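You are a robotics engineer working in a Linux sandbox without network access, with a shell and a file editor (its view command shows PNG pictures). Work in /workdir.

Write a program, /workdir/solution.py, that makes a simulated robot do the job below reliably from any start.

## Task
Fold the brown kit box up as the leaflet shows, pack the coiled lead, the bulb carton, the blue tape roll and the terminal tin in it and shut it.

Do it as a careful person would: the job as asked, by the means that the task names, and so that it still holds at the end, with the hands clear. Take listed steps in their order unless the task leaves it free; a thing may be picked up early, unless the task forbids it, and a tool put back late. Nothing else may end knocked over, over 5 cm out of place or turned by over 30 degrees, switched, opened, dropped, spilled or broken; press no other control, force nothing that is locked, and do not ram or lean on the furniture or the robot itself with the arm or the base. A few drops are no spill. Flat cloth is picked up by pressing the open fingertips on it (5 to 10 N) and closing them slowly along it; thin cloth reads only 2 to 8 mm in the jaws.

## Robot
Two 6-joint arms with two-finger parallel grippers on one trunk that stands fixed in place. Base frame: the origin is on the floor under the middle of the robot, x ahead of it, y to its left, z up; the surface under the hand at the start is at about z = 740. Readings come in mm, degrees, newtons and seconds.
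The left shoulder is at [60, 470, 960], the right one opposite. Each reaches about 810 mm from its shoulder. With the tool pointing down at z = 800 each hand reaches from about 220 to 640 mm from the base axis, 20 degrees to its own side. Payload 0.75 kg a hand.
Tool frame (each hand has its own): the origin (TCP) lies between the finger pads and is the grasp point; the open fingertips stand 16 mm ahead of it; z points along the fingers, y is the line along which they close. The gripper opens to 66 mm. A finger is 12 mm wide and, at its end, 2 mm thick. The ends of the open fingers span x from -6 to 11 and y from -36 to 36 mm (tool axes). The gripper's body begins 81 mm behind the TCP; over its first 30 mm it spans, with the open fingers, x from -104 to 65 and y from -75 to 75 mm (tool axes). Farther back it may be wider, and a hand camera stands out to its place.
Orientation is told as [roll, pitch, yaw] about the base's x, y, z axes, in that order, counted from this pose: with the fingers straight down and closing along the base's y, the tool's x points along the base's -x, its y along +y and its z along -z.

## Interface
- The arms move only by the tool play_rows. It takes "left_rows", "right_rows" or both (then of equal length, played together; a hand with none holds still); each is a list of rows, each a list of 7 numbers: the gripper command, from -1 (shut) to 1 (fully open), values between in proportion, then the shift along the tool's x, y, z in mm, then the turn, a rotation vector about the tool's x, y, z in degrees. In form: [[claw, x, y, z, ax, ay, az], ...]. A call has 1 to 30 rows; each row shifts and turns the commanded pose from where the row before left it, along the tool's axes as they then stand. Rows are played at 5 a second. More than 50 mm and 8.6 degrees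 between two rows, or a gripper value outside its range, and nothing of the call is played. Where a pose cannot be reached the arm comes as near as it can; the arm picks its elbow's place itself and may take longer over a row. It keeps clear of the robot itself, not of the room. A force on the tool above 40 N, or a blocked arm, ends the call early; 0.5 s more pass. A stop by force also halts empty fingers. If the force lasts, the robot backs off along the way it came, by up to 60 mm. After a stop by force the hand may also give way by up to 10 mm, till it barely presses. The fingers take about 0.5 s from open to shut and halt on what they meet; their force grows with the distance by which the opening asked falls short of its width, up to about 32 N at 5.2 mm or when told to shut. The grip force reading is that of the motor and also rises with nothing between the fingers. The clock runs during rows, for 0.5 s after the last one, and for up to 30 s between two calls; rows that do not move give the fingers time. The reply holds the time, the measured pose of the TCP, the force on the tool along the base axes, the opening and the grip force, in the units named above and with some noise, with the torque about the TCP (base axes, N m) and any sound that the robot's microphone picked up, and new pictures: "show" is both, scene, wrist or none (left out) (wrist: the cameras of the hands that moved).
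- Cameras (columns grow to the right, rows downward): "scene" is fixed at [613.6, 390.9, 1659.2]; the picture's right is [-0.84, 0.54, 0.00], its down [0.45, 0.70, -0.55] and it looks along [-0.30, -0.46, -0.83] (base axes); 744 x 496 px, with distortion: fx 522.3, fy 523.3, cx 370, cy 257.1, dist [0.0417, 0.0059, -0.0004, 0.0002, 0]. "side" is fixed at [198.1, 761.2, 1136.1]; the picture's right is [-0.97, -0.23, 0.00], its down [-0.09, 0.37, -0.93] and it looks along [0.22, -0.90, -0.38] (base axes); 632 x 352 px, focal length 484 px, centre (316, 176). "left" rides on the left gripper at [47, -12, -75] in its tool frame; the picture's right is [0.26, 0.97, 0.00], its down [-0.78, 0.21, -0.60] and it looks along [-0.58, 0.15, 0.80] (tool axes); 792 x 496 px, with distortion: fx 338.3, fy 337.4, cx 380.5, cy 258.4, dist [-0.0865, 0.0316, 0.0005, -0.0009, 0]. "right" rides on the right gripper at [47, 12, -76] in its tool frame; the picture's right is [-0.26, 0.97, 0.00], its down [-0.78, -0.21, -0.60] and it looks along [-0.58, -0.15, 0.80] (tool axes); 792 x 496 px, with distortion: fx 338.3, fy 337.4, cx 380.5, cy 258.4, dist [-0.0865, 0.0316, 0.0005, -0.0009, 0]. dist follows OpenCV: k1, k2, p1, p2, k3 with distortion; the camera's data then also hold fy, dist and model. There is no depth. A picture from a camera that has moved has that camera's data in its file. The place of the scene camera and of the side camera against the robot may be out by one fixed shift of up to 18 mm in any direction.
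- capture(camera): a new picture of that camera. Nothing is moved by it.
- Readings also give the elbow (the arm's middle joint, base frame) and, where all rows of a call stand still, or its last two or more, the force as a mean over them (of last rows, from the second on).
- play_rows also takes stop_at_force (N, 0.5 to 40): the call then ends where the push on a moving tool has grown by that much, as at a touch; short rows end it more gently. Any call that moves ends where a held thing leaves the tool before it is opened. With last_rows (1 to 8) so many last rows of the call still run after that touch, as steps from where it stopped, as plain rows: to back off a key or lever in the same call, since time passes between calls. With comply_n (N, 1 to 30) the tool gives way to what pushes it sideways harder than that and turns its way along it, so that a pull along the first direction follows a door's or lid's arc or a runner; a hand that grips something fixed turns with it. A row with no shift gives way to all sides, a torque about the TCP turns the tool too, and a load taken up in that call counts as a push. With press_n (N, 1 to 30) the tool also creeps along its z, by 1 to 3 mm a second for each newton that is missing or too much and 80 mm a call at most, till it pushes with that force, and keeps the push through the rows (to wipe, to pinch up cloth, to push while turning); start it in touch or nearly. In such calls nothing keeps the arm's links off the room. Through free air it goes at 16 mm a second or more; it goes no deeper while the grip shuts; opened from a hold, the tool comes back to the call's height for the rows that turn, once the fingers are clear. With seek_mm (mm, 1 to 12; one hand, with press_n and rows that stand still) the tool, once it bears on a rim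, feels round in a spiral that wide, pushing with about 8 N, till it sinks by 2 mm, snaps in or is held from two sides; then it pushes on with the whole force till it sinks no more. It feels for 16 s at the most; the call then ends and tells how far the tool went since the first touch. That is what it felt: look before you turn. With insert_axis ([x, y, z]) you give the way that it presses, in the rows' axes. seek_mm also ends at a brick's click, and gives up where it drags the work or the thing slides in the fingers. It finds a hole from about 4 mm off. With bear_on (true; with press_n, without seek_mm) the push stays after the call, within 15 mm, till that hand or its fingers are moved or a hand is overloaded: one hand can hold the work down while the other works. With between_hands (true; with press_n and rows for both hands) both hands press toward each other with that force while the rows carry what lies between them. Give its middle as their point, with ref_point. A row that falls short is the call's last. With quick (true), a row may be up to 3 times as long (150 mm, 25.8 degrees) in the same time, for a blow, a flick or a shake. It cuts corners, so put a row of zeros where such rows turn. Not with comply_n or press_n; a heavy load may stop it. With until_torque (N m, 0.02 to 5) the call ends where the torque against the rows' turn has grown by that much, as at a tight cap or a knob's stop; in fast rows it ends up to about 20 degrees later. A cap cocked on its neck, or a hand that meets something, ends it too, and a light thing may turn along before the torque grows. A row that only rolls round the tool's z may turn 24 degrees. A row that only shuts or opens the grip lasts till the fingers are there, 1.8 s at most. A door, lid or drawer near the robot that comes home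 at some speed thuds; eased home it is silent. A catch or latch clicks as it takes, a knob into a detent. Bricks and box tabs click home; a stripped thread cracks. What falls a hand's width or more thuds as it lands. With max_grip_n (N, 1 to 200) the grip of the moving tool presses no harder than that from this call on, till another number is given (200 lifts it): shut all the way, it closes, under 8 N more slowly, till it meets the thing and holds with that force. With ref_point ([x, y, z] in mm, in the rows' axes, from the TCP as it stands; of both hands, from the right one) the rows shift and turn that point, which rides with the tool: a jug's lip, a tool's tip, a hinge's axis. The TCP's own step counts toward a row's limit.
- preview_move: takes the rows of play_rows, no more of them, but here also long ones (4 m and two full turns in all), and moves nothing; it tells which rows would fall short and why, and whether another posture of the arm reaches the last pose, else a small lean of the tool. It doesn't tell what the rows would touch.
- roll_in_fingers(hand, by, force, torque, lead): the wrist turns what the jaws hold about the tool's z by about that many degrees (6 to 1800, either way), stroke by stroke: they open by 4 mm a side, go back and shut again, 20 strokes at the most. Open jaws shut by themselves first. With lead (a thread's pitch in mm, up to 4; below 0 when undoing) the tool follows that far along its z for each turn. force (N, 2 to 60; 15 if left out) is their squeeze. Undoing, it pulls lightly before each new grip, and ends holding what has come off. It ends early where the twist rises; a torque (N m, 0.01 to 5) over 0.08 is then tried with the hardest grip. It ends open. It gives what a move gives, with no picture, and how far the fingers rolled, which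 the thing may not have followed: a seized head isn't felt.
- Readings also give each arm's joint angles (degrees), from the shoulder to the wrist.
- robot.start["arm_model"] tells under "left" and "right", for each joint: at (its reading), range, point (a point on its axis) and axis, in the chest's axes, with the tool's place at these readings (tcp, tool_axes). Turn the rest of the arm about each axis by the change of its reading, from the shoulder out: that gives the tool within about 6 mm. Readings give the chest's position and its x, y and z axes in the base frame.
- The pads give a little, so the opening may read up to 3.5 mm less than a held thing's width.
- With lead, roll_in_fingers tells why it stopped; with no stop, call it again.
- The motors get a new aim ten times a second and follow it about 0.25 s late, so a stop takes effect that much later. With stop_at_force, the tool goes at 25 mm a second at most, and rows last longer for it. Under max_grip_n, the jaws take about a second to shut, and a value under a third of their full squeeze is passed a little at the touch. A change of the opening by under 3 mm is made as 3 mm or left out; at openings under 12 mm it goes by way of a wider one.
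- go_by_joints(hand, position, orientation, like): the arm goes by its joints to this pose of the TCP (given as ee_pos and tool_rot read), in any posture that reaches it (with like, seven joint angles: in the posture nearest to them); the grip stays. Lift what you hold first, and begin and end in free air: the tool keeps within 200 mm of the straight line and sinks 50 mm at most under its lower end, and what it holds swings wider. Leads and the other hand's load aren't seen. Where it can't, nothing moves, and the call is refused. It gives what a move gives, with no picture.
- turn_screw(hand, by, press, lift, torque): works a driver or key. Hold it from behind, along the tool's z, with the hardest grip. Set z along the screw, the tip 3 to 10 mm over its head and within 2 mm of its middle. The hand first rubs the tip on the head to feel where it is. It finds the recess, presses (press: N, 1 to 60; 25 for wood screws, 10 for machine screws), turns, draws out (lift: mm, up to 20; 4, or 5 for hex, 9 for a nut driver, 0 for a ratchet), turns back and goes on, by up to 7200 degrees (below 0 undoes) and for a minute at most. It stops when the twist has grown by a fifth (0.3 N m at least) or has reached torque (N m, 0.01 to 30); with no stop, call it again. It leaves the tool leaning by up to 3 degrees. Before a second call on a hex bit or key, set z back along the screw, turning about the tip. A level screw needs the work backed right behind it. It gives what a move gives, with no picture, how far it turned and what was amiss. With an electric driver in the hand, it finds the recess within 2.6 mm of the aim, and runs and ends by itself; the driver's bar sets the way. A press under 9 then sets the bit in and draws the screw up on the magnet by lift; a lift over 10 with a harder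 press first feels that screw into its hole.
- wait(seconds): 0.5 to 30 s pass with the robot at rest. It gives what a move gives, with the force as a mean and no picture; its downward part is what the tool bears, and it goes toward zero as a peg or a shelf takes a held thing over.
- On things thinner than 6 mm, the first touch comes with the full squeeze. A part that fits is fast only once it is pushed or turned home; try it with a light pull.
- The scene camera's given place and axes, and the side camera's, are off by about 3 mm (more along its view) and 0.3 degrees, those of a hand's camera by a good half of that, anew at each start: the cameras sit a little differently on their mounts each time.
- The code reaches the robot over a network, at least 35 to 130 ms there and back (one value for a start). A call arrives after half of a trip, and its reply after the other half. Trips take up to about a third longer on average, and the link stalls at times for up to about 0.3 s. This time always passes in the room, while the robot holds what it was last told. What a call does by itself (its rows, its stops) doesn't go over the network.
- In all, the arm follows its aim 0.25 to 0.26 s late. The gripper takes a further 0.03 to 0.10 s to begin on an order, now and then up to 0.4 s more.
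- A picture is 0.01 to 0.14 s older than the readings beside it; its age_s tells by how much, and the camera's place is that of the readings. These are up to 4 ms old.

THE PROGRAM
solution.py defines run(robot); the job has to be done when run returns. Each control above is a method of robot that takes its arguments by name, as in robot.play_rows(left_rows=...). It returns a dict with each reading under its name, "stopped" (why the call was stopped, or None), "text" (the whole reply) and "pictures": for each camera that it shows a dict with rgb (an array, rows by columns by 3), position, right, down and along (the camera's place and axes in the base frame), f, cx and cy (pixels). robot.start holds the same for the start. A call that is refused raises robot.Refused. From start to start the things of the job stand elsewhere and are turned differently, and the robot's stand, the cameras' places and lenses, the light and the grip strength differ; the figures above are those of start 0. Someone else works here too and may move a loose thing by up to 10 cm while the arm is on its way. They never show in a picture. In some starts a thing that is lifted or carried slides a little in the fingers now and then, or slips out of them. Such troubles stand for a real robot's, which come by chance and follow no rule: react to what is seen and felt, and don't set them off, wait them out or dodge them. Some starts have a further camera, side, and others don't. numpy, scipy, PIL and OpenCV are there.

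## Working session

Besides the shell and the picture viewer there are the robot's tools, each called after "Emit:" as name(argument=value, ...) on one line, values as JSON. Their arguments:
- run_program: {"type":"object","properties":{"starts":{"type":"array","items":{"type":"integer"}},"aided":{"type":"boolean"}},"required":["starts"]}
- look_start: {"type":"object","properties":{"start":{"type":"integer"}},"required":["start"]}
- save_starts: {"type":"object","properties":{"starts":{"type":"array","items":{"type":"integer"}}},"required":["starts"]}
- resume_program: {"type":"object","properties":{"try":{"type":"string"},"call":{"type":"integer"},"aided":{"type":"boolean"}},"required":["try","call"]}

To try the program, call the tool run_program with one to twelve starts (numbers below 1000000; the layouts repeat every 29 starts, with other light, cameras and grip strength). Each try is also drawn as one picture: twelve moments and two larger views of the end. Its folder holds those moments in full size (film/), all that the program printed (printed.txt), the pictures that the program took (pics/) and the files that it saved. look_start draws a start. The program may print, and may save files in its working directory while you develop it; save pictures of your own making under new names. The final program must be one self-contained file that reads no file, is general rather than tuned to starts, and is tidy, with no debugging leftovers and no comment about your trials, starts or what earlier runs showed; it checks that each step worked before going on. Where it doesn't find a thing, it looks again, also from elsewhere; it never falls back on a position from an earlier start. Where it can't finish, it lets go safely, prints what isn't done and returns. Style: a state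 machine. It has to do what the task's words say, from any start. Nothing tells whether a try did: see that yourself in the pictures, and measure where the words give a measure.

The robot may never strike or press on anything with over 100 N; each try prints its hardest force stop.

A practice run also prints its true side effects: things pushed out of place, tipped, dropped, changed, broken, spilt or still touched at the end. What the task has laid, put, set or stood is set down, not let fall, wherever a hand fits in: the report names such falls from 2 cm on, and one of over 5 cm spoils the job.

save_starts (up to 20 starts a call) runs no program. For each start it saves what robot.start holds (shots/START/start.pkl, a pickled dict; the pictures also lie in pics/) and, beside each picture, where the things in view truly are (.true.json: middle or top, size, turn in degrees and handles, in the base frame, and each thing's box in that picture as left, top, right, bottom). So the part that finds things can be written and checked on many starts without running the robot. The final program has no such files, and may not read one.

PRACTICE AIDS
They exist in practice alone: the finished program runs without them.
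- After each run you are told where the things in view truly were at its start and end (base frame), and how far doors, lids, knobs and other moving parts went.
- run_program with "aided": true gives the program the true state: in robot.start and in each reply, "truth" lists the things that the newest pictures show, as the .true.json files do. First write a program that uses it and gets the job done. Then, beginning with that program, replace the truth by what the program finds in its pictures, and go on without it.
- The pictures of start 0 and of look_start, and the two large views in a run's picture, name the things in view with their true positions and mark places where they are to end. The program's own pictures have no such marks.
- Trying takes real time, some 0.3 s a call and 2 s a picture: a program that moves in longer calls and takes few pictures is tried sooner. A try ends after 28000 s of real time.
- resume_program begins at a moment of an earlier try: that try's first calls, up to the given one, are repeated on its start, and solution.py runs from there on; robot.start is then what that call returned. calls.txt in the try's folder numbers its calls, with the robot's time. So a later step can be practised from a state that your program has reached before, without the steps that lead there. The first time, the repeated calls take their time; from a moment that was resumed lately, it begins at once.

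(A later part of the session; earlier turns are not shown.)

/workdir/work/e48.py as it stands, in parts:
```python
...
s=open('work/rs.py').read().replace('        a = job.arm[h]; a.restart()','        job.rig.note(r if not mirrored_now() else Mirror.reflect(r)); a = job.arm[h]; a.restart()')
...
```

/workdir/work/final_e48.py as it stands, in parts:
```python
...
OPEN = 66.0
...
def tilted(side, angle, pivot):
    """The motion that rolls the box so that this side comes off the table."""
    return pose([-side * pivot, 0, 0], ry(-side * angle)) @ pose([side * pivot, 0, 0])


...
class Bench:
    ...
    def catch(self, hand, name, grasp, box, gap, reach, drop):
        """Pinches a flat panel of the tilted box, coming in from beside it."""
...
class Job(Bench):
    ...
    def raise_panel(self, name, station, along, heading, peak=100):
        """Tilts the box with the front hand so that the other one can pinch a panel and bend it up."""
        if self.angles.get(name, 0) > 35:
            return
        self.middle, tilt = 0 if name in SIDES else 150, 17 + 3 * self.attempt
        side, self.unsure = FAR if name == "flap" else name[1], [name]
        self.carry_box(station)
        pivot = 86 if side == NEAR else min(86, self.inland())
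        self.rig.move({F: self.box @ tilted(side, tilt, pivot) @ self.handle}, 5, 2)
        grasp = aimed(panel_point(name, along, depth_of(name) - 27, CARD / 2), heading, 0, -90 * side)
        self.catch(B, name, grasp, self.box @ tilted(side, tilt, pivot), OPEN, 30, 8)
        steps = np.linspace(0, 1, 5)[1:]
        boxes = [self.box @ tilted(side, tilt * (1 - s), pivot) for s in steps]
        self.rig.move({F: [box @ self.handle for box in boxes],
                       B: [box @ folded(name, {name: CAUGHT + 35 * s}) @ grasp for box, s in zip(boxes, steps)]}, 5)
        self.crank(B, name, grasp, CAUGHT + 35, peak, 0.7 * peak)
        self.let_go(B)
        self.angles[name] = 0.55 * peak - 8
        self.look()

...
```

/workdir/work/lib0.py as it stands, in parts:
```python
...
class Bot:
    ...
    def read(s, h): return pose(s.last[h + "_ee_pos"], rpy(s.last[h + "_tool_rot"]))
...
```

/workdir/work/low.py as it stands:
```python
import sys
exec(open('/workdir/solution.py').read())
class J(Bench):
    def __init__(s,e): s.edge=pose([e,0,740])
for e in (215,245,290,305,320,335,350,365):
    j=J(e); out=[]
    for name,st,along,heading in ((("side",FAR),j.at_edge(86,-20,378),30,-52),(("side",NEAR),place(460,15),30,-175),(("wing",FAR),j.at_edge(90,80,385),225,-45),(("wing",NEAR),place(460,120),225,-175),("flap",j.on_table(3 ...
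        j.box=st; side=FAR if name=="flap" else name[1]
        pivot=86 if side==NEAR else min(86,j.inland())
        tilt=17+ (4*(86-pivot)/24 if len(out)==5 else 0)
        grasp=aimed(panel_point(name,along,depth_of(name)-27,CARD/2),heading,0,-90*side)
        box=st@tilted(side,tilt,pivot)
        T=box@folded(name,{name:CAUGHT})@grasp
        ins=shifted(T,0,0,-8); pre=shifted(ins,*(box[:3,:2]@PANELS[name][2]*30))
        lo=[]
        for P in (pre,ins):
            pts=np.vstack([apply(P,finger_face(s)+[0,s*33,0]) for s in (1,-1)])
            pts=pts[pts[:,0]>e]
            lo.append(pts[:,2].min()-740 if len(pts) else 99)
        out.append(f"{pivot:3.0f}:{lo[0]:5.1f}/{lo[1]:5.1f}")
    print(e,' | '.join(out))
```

```bash
cd /workdir; python3 - <<'E'
p='/workdir/src/u_job.py'; s=open(p).read()
old="""        self.catch(B, name, grasp, self.box @ tilted(side, tilt, pivot), OPEN, 30, 8)
"""
new="""        gap, drop = (60, 0) if name == "flap" else (OPEN, 8)  # the tilt leaves little room under the flap
        self.catch(B, name, grasp, self.box @ tilted(side, tilt, pivot), gap, 30, drop)
"""
assert s.count(old)==1; open(p,'w').write(s.replace(old,new))
E
python3 work/build.py final; diff solution.py work/final_e48.py; mkdir -p work/src_e49; cp src/*.py work/src_e49/
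sed -e 's/tilt=17+ .*/tilt=17; gap,drop=(60,0) if len(out)==5 else (66,8)/; s/shifted(T,0,0,-8)/shifted(T,0,0,-drop)/; s/s\*33/s*gap\/2/' work/low.py > work/low2.py; python3 work/low2.py
cd work; for e in 245 350; do EDGE=$e CLEAR=0 timeout 250 python3 dry.py 0; done
```

```text
1350,1351c1350
<         gap, drop = (60, 0) if name == "flap" else (OPEN, 8)  # the tilt leaves little room under the flap
<         self.catch(B, name, grasp, self.box @ tilted(side, tilt, pivot), gap, 30, drop)
---
>         self.catch(B, name, grasp, self.box @ tilted(side, tilt, pivot), OPEN, 30, 8)
215  86: 44.0/ 35.2 |  86: 46.0/ 37.2 |  86: 37.6/ 28.8 |  86: 39.4/ 30.6 |  86:  2.7/  2.7 |  86: 13.2/ 13.2
245  86: 44.0/ 35.2 |  86: 46.0/ 37.2 |  86: 37.6/ 28.8 |  86: 39.4/ 30.6 |  86:  2.7/  2.7 |  86: 13.2/ 13.2
290  86: 44.0/ 35.2 |  86: 46.0/ 37.2 |  86: 37.6/ 28.8 |  86: 39.4/ 30.6 |  86:  2.7/  2.7 |  86: 13.2/ 13.2
305  73: 40.2/ 31.4 |  86: 46.0/ 37.2 |  80: 35.8/ 27.1 |  86: 39.4/ 30.6 |  75: -0.5/ -0.5 |  75:  9.9/  9.9
320  58: 35.8/ 27.0 |  86: 92.1/ 37.2 |  65: 31.5/ 22.7 |  86: 40.4/ 30.6 |  62: -4.3/ -4.3 |  62:  6.1/  6.1
335  43: 31.4/ 22.6 |  86: 92.1/ 37.2 |  50: 27.1/ 18.3 |  86: 85.5/ 30.6 |  62: -4.3/ -4.3 |  62:  6.1/  6.1
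350  36: 29.4/ 20.6 |  86: 92.1/ 83.3 |  36: 23.0/ 14.2 |  86: 85.5/ 76.7 |  62: -4.3/ -4.3 |  62:  6.1/  6.1
365  36: 29.4/ 20.6 |  86: 99.0/ 83.3 |  36: 23.0/ 14.2 |  86: 85.5/ 76.7 |  62: -4.3/ -4.3 |  62:  6.1/  6.1
start 0
END 449 1257s  lead [ 108.9 -248.4] carton [ 195.6 -350.8] roll [  18.  -301.6] tin [-178.2  338.1]
start 0
   TROUBLE 87 a hand can't get to [512. -95. 795.] ['<lambda>', 'raise_panel', 'catch', 'go', 'move']
```

```bash
cd /workdir; for d in runs/*; do e=$(grep -h -m1 "   edge \[" $d/dev.txt 2>/dev/null | sed 's/.*edge \[ *\([0-9.]*\).*/\1/'); [ -n "$e" ] && echo "$(( ${d##*start} % 29 )) $e"; done | sort -n | awk '{a[$1]=a[$1]" "$2} END{for(k in a) print k, a[k]}' | sort -n; cd work; for e in 325 335 340 345 350; do echo EDGE $e; EDGE=$e CLEAR=0 timeout 100 python3 dry.py 0 | tail -2 | cut -c1-150; done; ls ../shots | tr '\n' ' '
```

```text
0  246. 246.4 246.5 246.6
1  240.4 240.5 240.6 241.1 241.5
2  239.4 241.2
3  245.3 245.8 245.9 246. 246.7
4  245.4 245.9 245.9 246.4
5  243.7 244.9
6  242.3 242.9
7  244.3 244.9 245.8 245.8
8  247.8 248.4 249.5
9  248.2 248.4 248.4
10  240.9 241. 241.3
11  245.1 245.2
12  247.5 247.5 247.8
13  240.8 240.9
14  287.2 287.6 287.8 288.1
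15  250. 250.4
16  242.8 242.8 243.2
17  240.5 241.2
18  245.3 245.5 245.6 245.7 245.7 246.3
19  247.9 248.7 248.9 248.9 250.
20  247.9
21  240.9
22  238.3
23  247.
24  295.5 295.7 296.9
25  248.8 248.9 249.3
26  240.8 240.8
27  244.7 246.2
28  339.4 340.6 340.9
EDGE 325
start 0
END 448 1250s  lead [ 108.9 -248.4] carton [ 195.6 -350.8] roll [  18.  -301.6] tin [-178.2  338.1]
EDGE 335
start 0
END 448 1247s  lead [ 108.9 -248.4] carton [ 195.6 -350.8] roll [  18.  -301.6] tin [-178.2  338.1]
EDGE 340
start 0
END 448 1246s  lead [ 108.9 -248.4] carton [ 195.6 -350.8] roll [  18.  -301.6] tin [-178.2  338.1]
EDGE 345
start 0
END 448 1247s  lead [ 108.9 -248.4] carton [ 195.6 -350.8] roll [  18.  -301.6] tin [-178.2  338.1]
EDGE 350
start 0
   TROUBLE 87 a hand can't get to [512. -95. 795.] ['<lambda>', 'raise_panel', 'catch', 'go', 'move']
0 1 10 11 12 13 14 15 16 17 18 19 2 20 21 22 23 24 25 26 27 28 29 3 30 31 4 47 48 5 6 7 8 9 
```

Emit:
run_program(starts=[202,231,198,188,201,174,175,176,177,178,179,180])

```text
start 202: the program ran to its end; ended at 1227 s after 597 calls; force stops 0; side effects: none; picture: runs/086_start202/film.png
truly, at the start (base frame, mm): brown kit box middle [476.0, -33.0, 741.0], turned 178.0 degrees; coiled lead middle [407.0, 233.0, 750.0], turned 59.0 degrees; brown kit box inside top [476.0, -35.0, 742.0], turned 178.0 degrees; bulb carton middle [517.0, 368.0, 754.0], turned -83.0 degrees; blue tape roll middle [528.0, 222.0, 749.0], turned -41.0 degrees; terminal tin middle [602.0, -460.0, 750.0], turned -84.0 degrees; brown kit box right side middle [363.0, -29.0, 741.0], turned to -0.0 degrees (shut 90.0, open 0.0); brown kit box right back ear middle [359.0, -140.0, 741.0], turned to 0.0 degrees (shut 90.0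, open 0.0); brown kit box right front ear middle [368.0, 83.0, 741.0], turned to -0.0 degrees (shut 90.0, open 0.0); brown kit box inner wall middle [482.0, 137.0, 741.0], turned to -0.0 degrees (shut 90.0, open 0.0); brown kit box wall top middle [481.0, 108.0, 741.0], turned to -0.0 degrees (shut 90.0, open 0.0); brown kit box right lid wing middle [364.0, -252.0, 741.0], turned to 0.0 degrees (shut 90.0, open 0.0); brown kit box front wall middle [480.0, 79.0, 741.0], turned to -0.0 degrees (shut 90.0, open 0.0); brown kit box back wall middle [471.0, -145.0, 741.0], turned to -0.0 degrees (shut 90.0, open 0.0); brown kit box lid middle [467.0, -252.0, 741.0], turned to 0.0 degrees (shut 90.0, open 0.0); brown kit box left front ear middle [592.0, 75.0, 741.0], turned to -0.0 degrees (shut 90.0, open 0.0)
truly, at the end (base frame, mm): brown kit box middle [415.0, 11.0, 741.0], turned -178.0 degrees; coiled lead middle [447.0, 43.0, 753.0], turned 8.0 degrees; brown kit box inside top [415.0, 9.0, 742.0], turned -178.0 degrees; bulb carton middle [372.0, 42.0, 756.0], turned -88.0 degrees; blue tape roll middle [446.0, -20.0, 752.0], turned -110.0 degrees; terminal tin middle [385.0, -30.0, 753.0], turned -174.0 degrees; brown kit box wall top middle [413.0, 94.0, 794.0], turned to 85.0 degrees (shut 90.0, open 0.0); brown kit box lid flap middle [413.0, 87.0, 774.0], turned to 88.0 degrees (shut 90.0, open 0.0); brown kit box front wall middle [413.0, 97.0, 768.0], turned to 89.5 degrees (shut 90.0, open 0.0); brown kit box inner wall middle [413.0, 91.0, 768.0], turned to 94.2 degrees (shut 90.0, open 0.0); brown kit box left front ear middle [470.0, 95.0, 767.0], turned to 89.6 degrees (shut 90.0, open 0.0); brown kit box lid middle [415.0, 4.0, 795.0], turned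 to 91.7 degrees (shut 90.0, open 0.0); brown kit box back wall middle [417.0, -76.0, 768.0], turned to 87.6 degrees (shut 90.0, open 0.0); brown kit box right back ear middle [360.0, -74.0, 768.0], turned to 89.5 degrees (shut 90.0, open 0.0); brown kit box right lid wing middle [333.0, 6.0, 774.0], turned to 91.1 degrees (shut 90.0, open 0.0); brown kit box left back ear middle [475.0, -70.0, 767.0], turned to 89.5 degrees (shut 90.0, open 0.0)
truly, parts that move: brown kit box right side turns from 90 (shut) to 0 (open) degrees: -0 at the start, -10.3 to 147.6 on the way, 89.6 at the end; brown kit box right back ear turns from 90 (shut) to 0 (open) degrees: 0 at the start, -27.7 to 142.2 on the way, 89.5 at the end; brown kit box right front ear turns from 90 (shut) to 0 (open) degrees: -0 at the start, -27.7 to 136.5 on the way, 89.6 at the end; brown kit box inner wall turns from 90 (shut) to 0 (open) degrees: -0 at the start, -3.6 to 106.9 on the way, 94.2 at the end; brown kit box wall top turns from 90 (shut) to 0 (open) degrees: -0 at the start, -0.1 to 100.1 on the way, 85 at the end; brown kit box right lid wing turns from 90 (shut) to 0 (open) degrees: 0 at the start, 0 to 153.1 on the way, 91.1 at the end; brown kit box front wall turns from 90 (shut) to 0 (open) degrees: -0 at the start, -1.8 to 90.6 on the way, 89.5 at the end; brown kit box back wall turns from 90 (shut) to 0 (open) degrees: -0 at the start, -0.3 to 90 on the way, 87.6 at the end

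start 231: the program ran to its end; ended at 1193 s after 563 calls; force stops 0; side effects: none; picture: runs/086_start231/film.png
truly, at the start (base frame, mm): brown kit box middle [476.0, -33.0, 741.0], turned 178.0 degrees; coiled lead middle [407.0, 233.0, 750.0], turned 59.0 degrees; brown kit box inside top [476.0, -35.0, 742.0], turned 178.0 degrees; bulb carton middle [517.0, 368.0, 754.0], turned -83.0 degrees; blue tape roll middle [528.0, 222.0, 749.0], turned -41.0 degrees; terminal tin middle [602.0, -460.0, 750.0], turned -84.0 degrees; brown kit box right back ear middle [359.0, -140.0, 741.0], turned to 0.0 degrees (shut 90.0, open 0.0); brown kit box right side middle [363.0, -29.0, 741.0], turned to -0.0 degrees (shut 90.0, open 0.0); brown kit box right lid wing middle [364.0, -252.0, 741.0], turned to 0.0 degrees (shut 90.0, open 0.0); brown kit box back wall middle [471.0, -145.0, 741.0], turned to -0.0 degrees (shut 90.0, open 0.0); brown kit box lid middle [467.0, -252.0, 741.0], turned to 0.0 degrees (shut 90.0, open 0.0); brown kit box right front ear middle [368.0, 83.0, 741.0], turned to -0.0 degrees (shut 90.0, open 0.0); brown kit box inner wall middle [482.0, 137.0, 741.0], turned to -0.0 degrees (shut 90.0, open 0.0); brown kit box wall top middle [481.0, 108.0, 741.0], turned to -0.0 degrees (shut 90.0, open 0.0); brown kit box left back ear middle [584.0, -149.0, 741.0], turned to 0.0 degrees (shut 90.0, open 0.0); brown kit box lid flap middle [463.0, -355.0, 741.0], turned to 0.0 degrees (shut 90.0, open 0.0)
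truly, at the end (base frame, mm): brown kit box middle [413.0, 9.0, 741.0], turned -177.0 degrees; coiled lead middle [444.0, 38.0, 753.0], turned 8.0 degrees; bulb carton middle [374.0, 38.0, 756.0], turned -87.0 degrees; blue tape roll middle [447.0, -25.0, 752.0], turned -100.0 degrees; terminal tin middle [383.0, -31.0, 753.0], turned -173.0 degrees; brown kit box wall top middle [410.0, 92.0, 794.0], turned to 84.4 degrees (shut 90.0, open 0.0); brown kit box lid flap middle [410.0, 84.0, 771.0], turned to 87.3 degrees (shut 90.0, open 0.0); brown kit box front wall middle [409.0, 94.0, 768.0], turned to 89.5 degrees (shut 90.0, open 0.0); brown kit box inner wall middle [410.0, 88.0, 768.0], turned to 94.8 degrees (shut 90.0, open 0.0); brown kit box left front ear middle [466.0, 94.0, 767.0], turned to 89.6 degrees (shut 90.0, open 0.0); brown kit box lid middle [414.0, 2.0, 794.0], turned to 92.4 degrees (shut 90.0, open 0.0); brown kit box back wall middle [417.0, -78.0, 768.0], turned to 87.7 degrees (shut 90.0, open 0.0); brown kit box right back ear middle [360.0, -77.0, 767.0], turned to 89.5 degrees (shut 90.0, open 0.0); brown kit box right lid wing middle [332.0, 2.0, 773.0], turned to 91.7 degrees (shut 90.0, open 0.0); brown kit box left back ear middle [475.0, -72.0, 767.0], turned to 89.5 degrees (shut 90.0, open 0.0); brown kit box right side middle [327.0, 5.0, 768.0], turned to 89.9 degrees (shut 90.0, open 0.0)
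truly, parts that move: brown kit box right back ear turns from 90 (shut) to 0 (open) degrees: 0 at the start, -24.3 to 141.8 on the way, 89.5 at the end; brown kit box right side turns from 90 (shut) to 0 (open) degrees: -0 at the start, -10.8 to 146.2 on the way, 89.9 at the end; brown kit box right lid wing turns from 90 (shut) to 0 (open) degrees: 0 at the start, 0 to 154.4 on the way, 91.7 at the end; brown kit box back wall turns from 90 (shut) to 0 (open) degrees: -0 at the start, -0.6 to 88.1 on the way, 87.7 at the end; brown kit box lid turns from 90 (shut) to 0 (open) degrees: 0 at the start, -0.5 to 92.4 on the way, 92.4 at the end; brown kit box right front ear turns from 90 (shut) to 0 (open) degrees: -0 at the start, -24.3 to 136.9 on the way, 89.6 at the end; brown kit box inner wall turns from 90 (shut) to 0 (open) degrees: -0 at the start, -3.8 to 105.6 on the way, 94.8 at the end; brown kit box wall top turns from 90 (shut) to 0 (open) degrees: -0 at the start, -0.1 to 98.9 on the way, 84.4 at the end

start 198: the program ran to its end; ended at 1253 s after 594 calls; force stops 0; side effects: none; picture: runs/086_start198/film.png
truly, at the start (base frame, mm): brown kit box middle [432.0, -51.0, 741.0], turned 173.0 degrees; coiled lead middle [551.0, 259.0, 750.0], turned -21.0 degrees; brown kit box inside top [432.0, -53.0, 742.0], turned 173.0 degrees; bulb carton middle [468.0, 216.0, 754.0], turned 120.0 degrees; blue tape roll middle [344.0, 300.0, 749.0], turned -144.0 degrees; terminal tin middle [589.0, -418.0, 750.0], turned -132.0 degrees; brown kit box inner wall middle [453.0, 117.0, 741.0], turned to -0.0 degrees (shut 90.0, open 0.0); brown kit box wall top middle [450.0, 89.0, 741.0], turned to -0.0 degrees (shut 90.0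, open 0.0); brown kit box right front ear middle [335.0, 74.0, 741.0], turned to -0.0 degrees (shut 90.0, open 0.0); brown kit box front wall middle [446.0, 60.0, 741.0], turned to -0.0 degrees (shut 90.0, open 0.0); brown kit box right back ear middle [307.0, -148.0, 741.0], turned to 0.0 degrees (shut 90.0, open 0.0); brown kit box right side middle [320.0, -37.0, 741.0], turned to -0.0 degrees (shut 90.0, open 0.0); brown kit box left front ear middle [558.0, 46.0, 741.0], turned to -0.0 degrees (shut 90.0, open 0.0); brown kit box back wall middle [418.0, -163.0, 741.0], turned to -0.0 degrees (shut 90.0, open 0.0); brown kit box right lid wing middle [303.0, -260.0, 741.0], turned to 0.0 degrees (shut 90.0, open 0.0); brown kit box lid middle [405.0, -269.0, 741.0], turned to 0.0 degrees (shut 90.0, open 0.0)
truly, at the end (base frame, mm): brown kit box middle [385.0, 4.0, 741.0], turned -180.0 degrees; coiled lead middle [416.0, 35.0, 753.0], turned -88.0 degrees; brown kit box inside top [385.0, 2.0, 742.0], turned -180.0 degrees; bulb carton middle [348.0, 32.0, 756.0], turned 90.0 degrees; blue tape roll middle [416.0, -33.0, 752.0], turned -22.0 degrees; terminal tin middle [351.0, -38.0, 753.0], turned 133.0 degrees; brown kit box wall top middle [385.0, 87.0, 794.0], turned to 90.6 degrees (shut 90.0, open 0.0); brown kit box lid flap middle [385.0, 80.0, 772.0], turned to 86.1 degrees (shut 90.0, open 0.0); brown kit box front wall middle [385.0, 89.0, 768.0], turned to 89.5 degrees (shut 90.0, open 0.0); brown kit box right front ear middle [328.0, 86.0, 768.0], turned to 89.6 degrees (shut 90.0, open 0.0); brown kit box inner wall middle [385.0, 84.0, 768.0], turned to 89.9 degrees (shut 90.0, open 0.0); brown kit box left front ear middle [442.0, 87.0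, 768.0], turned to 89.6 degrees (shut 90.0, open 0.0); brown kit box lid middle [385.0, -3.0, 794.0], turned to 92.4 degrees (shut 90.0, open 0.0); brown kit box back wall middle [385.0, -83.0, 768.0], turned to 87.7 degrees (shut 90.0, open 0.0); brown kit box right back ear middle [328.0, -79.0, 768.0], turned to 89.5 degrees (shut 90.0, open 0.0); brown kit box right lid wing middle [303.0, 1.0, 773.0], turned to 90.5 degrees (shut 90.0, open 0.0)
truly, parts that move: brown kit box inner wall turns from 90 (shut) to 0 (open) degrees: -0 at the start, -3.8 to 105.7 on the way, 89.9 at the end; brown kit box wall top turns from 90 (shut) to 0 (open) degrees: -0 at the start, -0.2 to 98.6 on the way, 90.6 at the end; brown kit box right front ear turns from 90 (shut) to 0 (open) degrees: -0 at the start, -34 to 140.3 on the way, 89.6 at the end; brown kit box front wall turns from 90 (shut) to 0 (open) degrees: -0 at the start, -1.2 to 90.5 on the way, 89.5 at the end; brown kit box right back ear turns from 90 (shut) to 0 (open) degrees: 0 at the start, -33.9 to 143.5 on the way, 89.5 at the end; brown kit box right side turns from 90 (shut) to 0 (open) degrees: -0 at the start, -9.1 to 149.5 on the way, 89.3 at the end; brown kit box left front ear turns from 90 (shut) to 0 (open) degrees: -0 at the start, -64.5 to 142.1 on the way, 89.6 at the end; brown kit box back wall turns from 90 (shut) to 0 (open) degrees: -0 at the start, -0.3 to 87.9 on the way, 87.7 at the end

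start 188: the program ran to its end; ended at 1198 s after 566 calls; force stops 2, the hardest at 40 N; side effects: none; picture: runs/086_start188/film.png
truly, at the start (base frame, mm): brown kit box middle [448.0, -132.0, 741.0], turned 159.0 degrees; coiled lead middle [426.0, 118.0, 750.0], turned 132.0 degrees; brown kit box inside top [448.0, -133.0, 742.0], turned 159.0 degrees; bulb carton middle [449.0, 233.0, 754.0], turned -30.0 degrees; blue tape roll middle [529.0, 129.0, 749.0], turned -43.0 degrees; terminal tin middle [507.0, -481.0, 750.0], turned -83.0 degrees; brown kit box right side middle [343.0, -91.0, 741.0], turned to -0.0 degrees (shut 90.0, open 0.0); brown kit box right back ear middle [303.0, -195.0, 741.0], turned to 0.0 degrees (shut 90.0, open 0.0); brown kit box back wall middle [408.0, -236.0, 741.0], turned to -0.0 degrees (shut 90.0, open 0.0); brown kit box right front ear middle [384.0, 13.0, 741.0], turned to -0.0 degrees (shut 90.0, open 0.0); brown kit box right lid wing middle [272.0, -303.0, 741.0], turned to 0.0 degrees (shut 90.0, open 0.0); brown kit box front wall middle [489.0, -27.0, 741.0], turned to -0.0 degrees (shut 90.0, open 0.0); brown kit box lid middle [369.0, -336.0, 741.0], turned to -0.0 degrees (shut 90.0, open 0.0); brown kit box wall top middle [499.0, 0.0, 741.0], turned to -0.0 degrees (shut 90.0, open 0.0); brown kit box left side middle [553.0, -173.0, 741.0], turned to -0.0 degrees (shut 90.0, open 0.0); brown kit box left back ear middle [513.0, -276.0, 741.0], turned to 0.0 degrees (shut 90.0, open 0.0)
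truly, at the end (base frame, mm): brown kit box middle [385.0, -6.0, 741.0], turned 179.0 degrees; coiled lead middle [417.0, 22.0, 753.0], turned 87.0 degrees; brown kit box inside top [385.0, -8.0, 742.0], turned 179.0 degrees; bulb carton middle [348.0, 23.0, 756.0], turned -91.0 degrees; blue tape roll middle [596.0, 310.0, 749.0], turned -23.0 degrees; terminal tin middle [507.0, -481.0, 750.0], turned -83.0 degrees; brown kit box lid flap middle [381.0, -319.0, 760.0], turned to 56.8 degrees (shut 90.0, open 0.0); brown kit box right lid wing middle [300.0, -228.0, 762.0], turned to 90.6 degrees (shut 90.0, open 0.0); brown kit box left front ear middle [444.0, 76.0, 767.0], turned to 89.6 degrees (shut 90.0, open 0.0); brown kit box lid middle [382.0, -226.0, 741.0], turned to -0.0 degrees (shut 90.0, open 0.0); brown kit box left lid wing middle [463.0, -230.0, 762.0], turned to 92.3 degrees (shut 90.0, open 0.0); brown kit box wall top middle [387.0, 77.0, 794.0], turned to 84.4 degrees (shut 90.0, open 0.0); brown kit box front wall middle [387.0, 80.0, 768.0], turned to 89.5 degrees (shut 90.0, open 0.0); brown kit box inner wall middle [387.0, 74.0, 768.0], turned to 94.7 degrees (shut 90.0, open 0.0); brown kit box left side middle [472.0, -7.0, 768.0], turned to 90.3 degrees (shut 90.0, open 0.0); folded blue t-shirt middle [523.0, 638.0, 769.0], turned -89.0 degrees
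truly, parts that move: brown kit box right side turns from 90 (shut) to 0 (open) degrees: -0 at the start, -9.2 to 151.8 on the way, 90 at the end; brown kit box right back ear turns from 90 (shut) to 0 (open) degrees: 0 at the start, -43.6 to 143.9 on the way, 85.4 at the end; brown kit box back wall turns from 90 (shut) to 0 (open) degrees: -0 at the start, -0.9 to 4.4 on the way, 0 at the end; brown kit box right front ear turns from 90 (shut) to 0 (open) degrees: -0 at the start, -43.6 to 137.2 on the way, 89.6 at the end; brown kit box right lid wing turns from 90 (shut) to 0 (open) degrees: 0 at the start, 0 to 152.2 on the way, 90.6 at the end; brown kit box front wall turns from 90 (shut) to 0 (open) degrees: -0 at the start, -0.1 to 90.7 on the way, 89.5 at the end; brown kit box lid turns from 90 (shut) to 0 (open) degrees: -0 at the start, -1.7 to 2.4 on the way, -0 at the end; brown kit box wall top turns from 90 (shut) to 0 (open) degrees: -0 at the start, -0.4 to 99.9 on the way, 84.4 at the end
calibrate the arms: the pictures of the flat box don't agree
calibrate the arms: the pictures of the flat box don't agree
pack the blue tape roll: stopped in row 19 (left hand): the force on the tool passed its limit at 40 N (the readings are from after the stop); the commanded pose is now the measured one
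pack the blue tape roll: stopped in row 2 (left hand): the force on the tool passed its limit at 40 N (the readings are from after the stop); the commanded pose is now the measured one
pack the blue tape roll: a hand can't get to [593. 314. 916.]
pack the blue tape roll: a hand can't get to [593. 314. 916.]
pack the blue tape roll: a hand can't get to [593. 314. 916.]
Not done: pack the blue tape roll; pack the terminal tin; lift the lid; shut the box

start 201: the program ran to its end; ended at 1257 s after 587 calls; force stops 0; side effects: none; picture: runs/086_start201/film.png
truly, at the start (base frame, mm): brown kit box middle [384.0, -104.0, 741.0], turned 8.0 degrees; coiled lead middle [469.0, 347.0, 750.0], turned -74.0 degrees; brown kit box inside top [383.0, -103.0, 742.0], turned 8.0 degrees; bulb carton middle [470.0, 258.0, 754.0], turned 1.0 degrees; blue tape roll middle [638.0, 272.0, 749.0], turned -9.0 degrees; terminal tin middle [344.0, -518.0, 750.0], turned -129.0 degrees; brown kit box front wall middle [399.0, -215.0, 741.0], turned to -0.0 degrees (shut 90.0, open 0.0); brown kit box wall top middle [403.0, -244.0, 741.0], turned to -0.0 degrees (shut 90.0, open 0.0); brown kit box inner wall middle [406.0, -272.0, 741.0], turned to -0.0 degrees (shut 90.0, open 0.0); brown kit box left front ear middle [287.0, -230.0, 741.0], turned to -0.0 degrees (shut 90.0, open 0.0); brown kit box left side middle [272.0, -119.0, 741.0], turned to -0.0 degrees (shut 90.0, open 0.0); brown kit box right front ear middle [510.0, -200.0, 741.0], turned to -0.0 degrees (shut 90.0, open 0.0); brown kit box lid middle [354.0, 114.0, 741.0], turned to 0.0 degrees (shut 90.0, open 0.0); brown kit box lid flap middle [340.0, 216.0, 741.0], turned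 to 0.0 degrees (shut 90.0, open 0.0); brown kit box right side middle [495.0, -89.0, 741.0], turned to -0.0 degrees (shut 90.0, open 0.0); brown kit box left lid wing middle [252.0, 103.0, 741.0], turned to 0.0 degrees (shut 90.0, open 0.0)
truly, at the end (base frame, mm): brown kit box middle [385.0, -7.0, 741.0], turned -1.0 degrees; coiled lead middle [414.0, -35.0, 753.0], turned 32.0 degrees; brown kit box inside top [385.0, -5.0, 742.0], turned -1.0 degrees; bulb carton middle [343.0, -33.0, 756.0], turned 88.0 degrees; blue tape roll middle [415.0, 32.0, 752.0], turned 100.0 degrees; terminal tin middle [354.0, 30.0, 753.0], turned -32.0 degrees; brown kit box wall top middle [383.0, -90.0, 794.0], turned to 87.4 degrees (shut 90.0, open 0.0); brown kit box lid flap middle [383.0, -83.0, 772.0], turned to 86.3 degrees (shut 90.0, open 0.0); brown kit box front wall middle [383.0, -93.0, 768.0], turned to 89.5 degrees (shut 90.0, open 0.0); brown kit box inner wall middle [383.0, -87.0, 768.0], turned to 93.1 degrees (shut 90.0, open 0.0); brown kit box left front ear middle [326.0, -88.0, 767.0], turned to 89.6 degrees (shut 90.0, open 0.0); brown kit box right front ear middle [440.0, -91.0, 767.0], turned to 89.6 degrees (shut 90.0, open 0.0); brown kit box lid middle [385.0, -1.0, 794.0], turned to 92.2 degrees (shut 90.0, open 0.0); brown kit box back wall middle [387.0, 80.0, 768.0], turned to 87.6 degrees (shut 90.0, open 0.0); brown kit box left back ear middle [329.0, 77.0, 767.0], turned to 89.5 degrees (shut 90.0, open 0.0); brown kit box left lid wing middle [303.0, -2.0, 773.0], turned to 90.5 degrees (shut 90.0, open 0.0)
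truly, parts that move: brown kit box front wall turns from 90 (shut) to 0 (open) degrees: -0 at the start, -0.1 to 90.6 on the way, 89.5 at the end; brown kit box wall top turns from 90 (shut) to 0 (open) degrees: -0 at the start, -0.1 to 99.3 on the way, 87.4 at the end; brown kit box inner wall turns from 90 (shut) to 0 (open) degrees: -0 at the start, -3.8 to 108.2 on the way, 93.1 at the end; brown kit box left front ear turns from 90 (shut) to 0 (open) degrees: -0 at the start, -38.7 to 140 on the way, 89.6 at the end; brown kit box left side turns from 90 (shut) to 0 (open) degrees: -0 at the start, -7.7 to 150.6 on the way, 89.9 at the end; brown kit box right front ear turns from 90 (shut) to 0 (open) degrees: -0 at the start, -60.8 to 142 on the way, 89.6 at the end; brown kit box lid turns from 90 (shut) to 0 (open) degrees: 0 at the start, -0.4 to 92.2 on the way, 92.2 at the end; brown kit box lid flap turns from 90 (shut) to 0 (open) degrees: 0 at the start, 0 to 108.1 on the way, 86.3 at the end

start 174: the program ran to its end; ended at 1287 s after 595 calls; force stops 0; side effects: none; picture: runs/086_start174/film.png
truly, at the start (base frame, mm): brown kit box middle [415.0, -107.0, 741.0], turned 154.0 degrees; coiled lead middle [426.0, 163.0, 750.0], turned -48.0 degrees; brown kit box inside top [415.0, -108.0, 742.0], turned 154.0 degrees; bulb carton middle [394.0, 294.0, 754.0], turned -151.0 degrees; blue tape roll middle [532.0, 172.0, 749.0], turned 97.0 degrees; terminal tin middle [427.0, -490.0, 750.0], turned -125.0 degrees; brown kit box right side middle [314.0, -58.0, 741.0], turned to 0.0 degrees (shut 90.0, open 0.0); brown kit box right back ear middle [266.0, -159.0, 741.0], turned to 0.0 degrees (shut 90.0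, open 0.0); brown kit box right front ear middle [363.0, 43.0, 741.0], turned to -0.0 degrees (shut 90.0, open 0.0); brown kit box back wall middle [367.0, -208.0, 741.0], turned to -0.0 degrees (shut 90.0, open 0.0); brown kit box right lid wing middle [226.0, -264.0, 741.0], turned to 0.0 degrees (shut 90.0, open 0.0); brown kit box inner wall middle [489.0, 46.0, 741.0], turned to -0.0 degrees (shut 90.0, open 0.0); brown kit box wall top middle [476.0, 20.0, 741.0], turned to -0.0 degrees (shut 90.0, open 0.0); brown kit box front wall middle [464.0, -6.0, 741.0], turned to -0.0 degrees (shut 90.0, open 0.0); brown kit box lid middle [320.0, -305.0, 741.0], turned to -0.0 degrees (shut 90.0, open 0.0); brown kit box left side middle [517.0, -156.0, 741.0], turned to -0.0 degrees (shut 90.0, open 0.0)
truly, at the end (base frame, mm): brown kit box middle [378.0, 2.0, 741.0], turned -179.0 degrees; coiled lead middle [405.0, 33.0, 753.0], turned -96.0 degrees; brown kit box inside top [378.0, 1.0, 742.0], turned -179.0 degrees; bulb carton middle [337.0, 31.0, 756.0], turned 91.0 degrees; blue tape roll middle [409.0, -32.0, 752.0], turned -141.0 degrees; terminal tin middle [346.0, -34.0, 753.0], turned 149.0 degrees; brown kit box wall top middle [376.0, 85.0, 794.0], turned to 88.6 degrees (shut 90.0, open 0.0); brown kit box lid flap middle [376.0, 79.0, 776.0], turned to 87.5 degrees (shut 90.0, open 0.0); brown kit box front wall middle [376.0, 88.0, 768.0], turned to 89.5 degrees (shut 90.0, open 0.0); brown kit box right front ear middle [319.0, 84.0, 768.0], turned to 89.6 degrees (shut 90.0, open 0.0); brown kit box inner wall middle [376.0, 83.0, 768.0], turned to 91.8 degrees (shut 90.0, open 0.0); brown kit box left front ear middle [433.0, 87.0, 767.0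], turned to 89.6 degrees (shut 90.0, open 0.0); brown kit box lid middle [378.0, -4.0, 796.0], turned to 91.1 degrees (shut 90.0, open 0.0); brown kit box back wall middle [380.0, -84.0, 768.0], turned to 87.6 degrees (shut 90.0, open 0.0); brown kit box right back ear middle [322.0, -82.0, 768.0], turned to 89.4 degrees (shut 90.0, open 0.0); brown kit box right lid wing middle [296.0, -2.0, 775.0], turned to 91.4 degrees (shut 90.0, open 0.0)
truly, parts that move: brown kit box right side turns from 90 (shut) to 0 (open) degrees: 0 at the start, -7.5 to 148.6 on the way, 89.2 at the end; brown kit box right back ear turns from 90 (shut) to 0 (open) degrees: 0 at the start, -29 to 140.6 on the way, 89.4 at the end; brown kit box right front ear turns from 90 (shut) to 0 (open) degrees: -0 at the start, -29.1 to 139.3 on the way, 89.6 at the end; brown kit box back wall turns from 90 (shut) to 0 (open) degrees: -0 at the start, -0.4 to 90.5 on the way, 87.6 at the end; brown kit box right lid wing turns from 90 (shut) to 0 (open) degrees: 0 at the start, 0 to 153.5 on the way, 91.4 at the end; brown kit box inner wall turns from 90 (shut) to 0 (open) degrees: -0 at the start, -3.8 to 108.5 on the way, 91.8 at the end; brown kit box wall top turns from 90 (shut) to 0 (open) degrees: -0 at the start, -0.2 to 100 on the way, 88.6 at the end; brown kit box front wall turns from 90 (shut) to 0 (open) degrees: -0 at the start, -0.1 to 90.6 on the way, 89.5 at the end

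start 175: the program ran to its end; ended at 1321 s after 600 calls; force stops 0; side effects: none; picture: runs/086_start175/film.png
truly, at the start (base frame, mm): brown kit box middle [471.0, -14.0, 741.0], turned 171.0 degrees; coiled lead middle [480.0, 296.0, 750.0], turned -117.0 degrees; brown kit box inside top [471.0, -15.0, 742.0], turned 171.0 degrees; bulb carton middle [702.0, 255.0, 754.0], turned 148.0 degrees; blue tape roll middle [596.0, 219.0, 749.0], turned -6.0 degrees; terminal tin middle [361.0, -446.0, 750.0], turned -57.0 degrees; brown kit box right back ear middle [343.0, -106.0, 741.0], turned to 0.0 degrees (shut 90.0, open 0.0); brown kit box back wall middle [453.0, -125.0, 741.0], turned to -0.0 degrees (shut 90.0, open 0.0); brown kit box right lid wing middle [334.0, -218.0, 741.0], turned to 0.0 degrees (shut 90.0, open 0.0); brown kit box lid middle [436.0, -231.0, 741.0], turned to 0.0 degrees (shut 90.0, open 0.0); brown kit box right side middle [360.0, 4.0, 741.0], turned to -0.0 degrees (shut 90.0, open 0.0); brown kit box left back ear middle [564.0, -142.0, 741.0], turned to 0.0 degrees (shut 90.0, open 0.0); brown kit box left lid wing middle [537.0, -250.0, 741.0], turned to 0.0 degrees (shut 90.0, open 0.0); brown kit box lid flap middle [420.0, -332.0, 741.0], turned to 0.0 degrees (shut 90.0, open 0.0); brown kit box left side middle [582.0, -32.0, 741.0], turned to -0.0 degrees (shut 90.0, open 0.0); brown kit box right front ear middle [378.0, 114.0, 741.0], turned to -0.0 degrees (shut 90.0, open 0.0)
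truly, at the end (base frame, mm): brown kit box middle [387.0, 5.0, 741.0], turned -179.0 degrees; coiled lead middle [418.0, 35.0, 753.0], turned 179.0 degrees; brown kit box inside top [387.0, 4.0, 742.0], turned -179.0 degrees; bulb carton middle [343.0, 33.0, 756.0], turned 91.0 degrees; blue tape roll middle [417.0, -29.0, 752.0], turned 108.0 degrees; terminal tin middle [353.0, -36.0, 753.0], turned -150.0 degrees; brown kit box wall top middle [386.0, 88.0, 794.0], turned to 91.1 degrees (shut 90.0, open 0.0); brown kit box front wall middle [386.0, 91.0, 768.0], turned to 89.5 degrees (shut 90.0, open 0.0); brown kit box right front ear middle [328.0, 87.0, 768.0], turned to 89.6 degrees (shut 90.0, open 0.0); brown kit box inner wall middle [386.0, 85.0, 768.0], turned to 89.4 degrees (shut 90.0, open 0.0); brown kit box lid flap middle [386.0, 82.0, 768.0], turned to 87.1 degrees (shut 90.0, open 0.0); brown kit box left front ear middle [443.0, 89.0, 767.0], turned to 89.6 degrees (shut 90.0, open 0.0); brown kit box lid middle [387.0, 1.0, 792.0], turned to 91.7 degrees (shut 90.0, open 0.0); brown kit box back wall middle [388.0, -81.0, 768.0], turned to 89.5 degrees (shut 90.0, open 0.0); brown kit box right back ear middle [330.0, -78.0, 768.0], turned to 89.6 degrees (shut 90.0, open 0.0); brown kit box right lid wing middle [304.0, 3.0, 771.0], turned to 89.5 degrees (shut 90.0, open 0.0)
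truly, parts that move: brown kit box right back ear turns from 90 (shut) to 0 (open) degrees: 0 at the start, -26.4 to 141.6 on the way, 89.6 at the end; brown kit box back wall turns from 90 (shut) to 0 (open) degrees: -0 at the start, -0.7 to 90 on the way, 89.5 at the end; brown kit box right lid wing turns from 90 (shut) to 0 (open) degrees: 0 at the start, 0 to 150.4 on the way, 89.5 at the end; brown kit box lid turns from 90 (shut) to 0 (open) degrees: 0 at the start, -1.4 to 91.7 on the way, 91.7 at the end; brown kit box right side turns from 90 (shut) to 0 (open) degrees: -0 at the start, -6.5 to 146.8 on the way, 89.3 at the end; brown kit box left back ear turns from 90 (shut) to 0 (open) degrees: 0 at the start, -51 to 146.8 on the way, 89.6 at the end; brown kit box left lid wing turns from 90 (shut) to 0 (open) degrees: 0 at the start, 0 to 156.8 on the way, 92.2 at the end; brown kit box lid flap turns from 90 (shut) to 0 (open) degrees: 0 at the start, 0 to 114.4 on the way, 87.1 at the end

start 176: the program ran to its end; ended at 1344 s after 656 calls; force stops 0; side effects: none; picture: runs/086_start176/film.png
truly, at the start (base frame, mm): brown kit box middle [471.0, -1.0, 741.0], turned -170.0 degrees; coiled lead middle [353.0, 231.0, 750.0], turned 61.0 degrees; brown kit box inside top [471.0, -2.0, 742.0], turned -170.0 degrees; bulb carton middle [546.0, 299.0, 754.0], turned 90.0 degrees; blue tape roll middle [651.0, 183.0, 749.0], turned -3.0 degrees; terminal tin middle [384.0, -410.0, 750.0], turned 160.0 degrees; brown kit box right back ear middle [380.0, -130.0, 741.0], turned to 0.0 degrees (shut 90.0, open 0.0); brown kit box inner wall middle [442.0, 166.0, 741.0], turned to -0.0 degrees (shut 90.0, open 0.0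); brown kit box right side middle [360.0, -20.0, 741.0], turned to -0.0 degrees (shut 90.0, open 0.0); brown kit box wall top middle [447.0, 138.0, 741.0], turned to -0.0 degrees (shut 90.0, open 0.0); brown kit box right lid wing middle [409.0, -238.0, 741.0], turned to 0.0 degrees (shut 90.0, open 0.0); brown kit box front wall middle [452.0, 110.0, 741.0], turned to -0.0 degrees (shut 90.0, open 0.0); brown kit box back wall middle [491.0, -111.0, 741.0], turned to -0.0 degrees (shut 90.0, open 0.0); brown kit box right front ear middle [341.0, 90.0, 741.0], turned to -0.0 degrees (shut 90.0, open 0.0); brown kit box lid middle [509.0, -217.0, 741.0], turned to 0.0 degrees (shut 90.0, open 0.0); brown kit box left front ear middle [562.0, 129.0, 741.0], turned to -0.0 degrees (shut 90.0, open 0.0)
truly, at the end (base frame, mm): brown kit box middle [391.0, 8.0, 741.0], turned -178.0 degrees; coiled lead middle [422.0, 40.0, 753.0], turned 14.0 degrees; brown kit box inside top [391.0, 6.0, 742.0], turned -178.0 degrees; bulb carton middle [352.0, 37.0, 756.0], turned 92.0 degrees; blue tape roll middle [424.0, -24.0, 752.0], turned -65.0 degrees; terminal tin middle [362.0, -32.0, 753.0], turned 64.0 degrees; brown kit box wall top middle [387.0, 90.0, 794.0], turned to 80.7 degrees (shut 90.0, open 0.0); brown kit box lid flap middle [388.0, 83.0, 773.0], turned to 87.9 degrees (shut 90.0, open 0.0); brown kit box front wall middle [387.0, 93.0, 768.0], turned to 89.5 degrees (shut 90.0, open 0.0); brown kit box inner wall middle [388.0, 87.0, 769.0], turned to 98.5 degrees (shut 90.0, open 0.0); brown kit box right front ear middle [331.0, 88.0, 767.0], turned to 89.6 degrees (shut 90.0, open 0.0); brown kit box left front ear middle [444.0, 93.0, 767.0], turned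 to 89.6 degrees (shut 90.0, open 0.0); brown kit box lid middle [391.0, 1.0, 794.0], turned to 91.8 degrees (shut 90.0, open 0.0); brown kit box back wall middle [394.0, -79.0, 768.0], turned to 87.6 degrees (shut 90.0, open 0.0); brown kit box right back ear middle [337.0, -78.0, 767.0], turned to 89.5 degrees (shut 90.0, open 0.0); brown kit box right lid wing middle [310.0, 2.0, 774.0], turned to 92.3 degrees (shut 90.0, open 0.0)
truly, parts that move: brown kit box right back ear turns from 90 (shut) to 0 (open) degrees: 0 at the start, -36.2 to 142 on the way, 89.5 at the end; brown kit box inner wall turns from 90 (shut) to 0 (open) degrees: -0 at the start, -3.5 to 115.8 on the way, 98.5 at the end; brown kit box right side turns from 90 (shut) to 0 (open) degrees: -0 at the start, -10.2 to 150 on the way, 90.7 at the end; brown kit box wall top turns from 90 (shut) to 0 (open) degrees: -0 at the start, -0.4 to 87 on the way, 80.7 at the end; brown kit box right lid wing turns from 90 (shut) to 0 (open) degrees: 0 at the start, 0 to 155.8 on the way, 92.3 at the end; brown kit box front wall turns from 90 (shut) to 0 (open) degrees: -0 at the start, -0.8 to 90.4 on the way, 89.5 at the end; brown kit box back wall turns from 90 (shut) to 0 (open) degrees: -0 at the start, -0.8 to 89.9 on the way, 87.6 at the end; brown kit box right front ear turns from 90 (shut) to 0 (open) degrees: -0 at the start, -36.3 to 140 on the way, 89.6 at the end

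start 177: the program ran to its end; ended at 1320 s after 612 calls; force stops 0; side effects: none; picture: runs/086_start177/film.png
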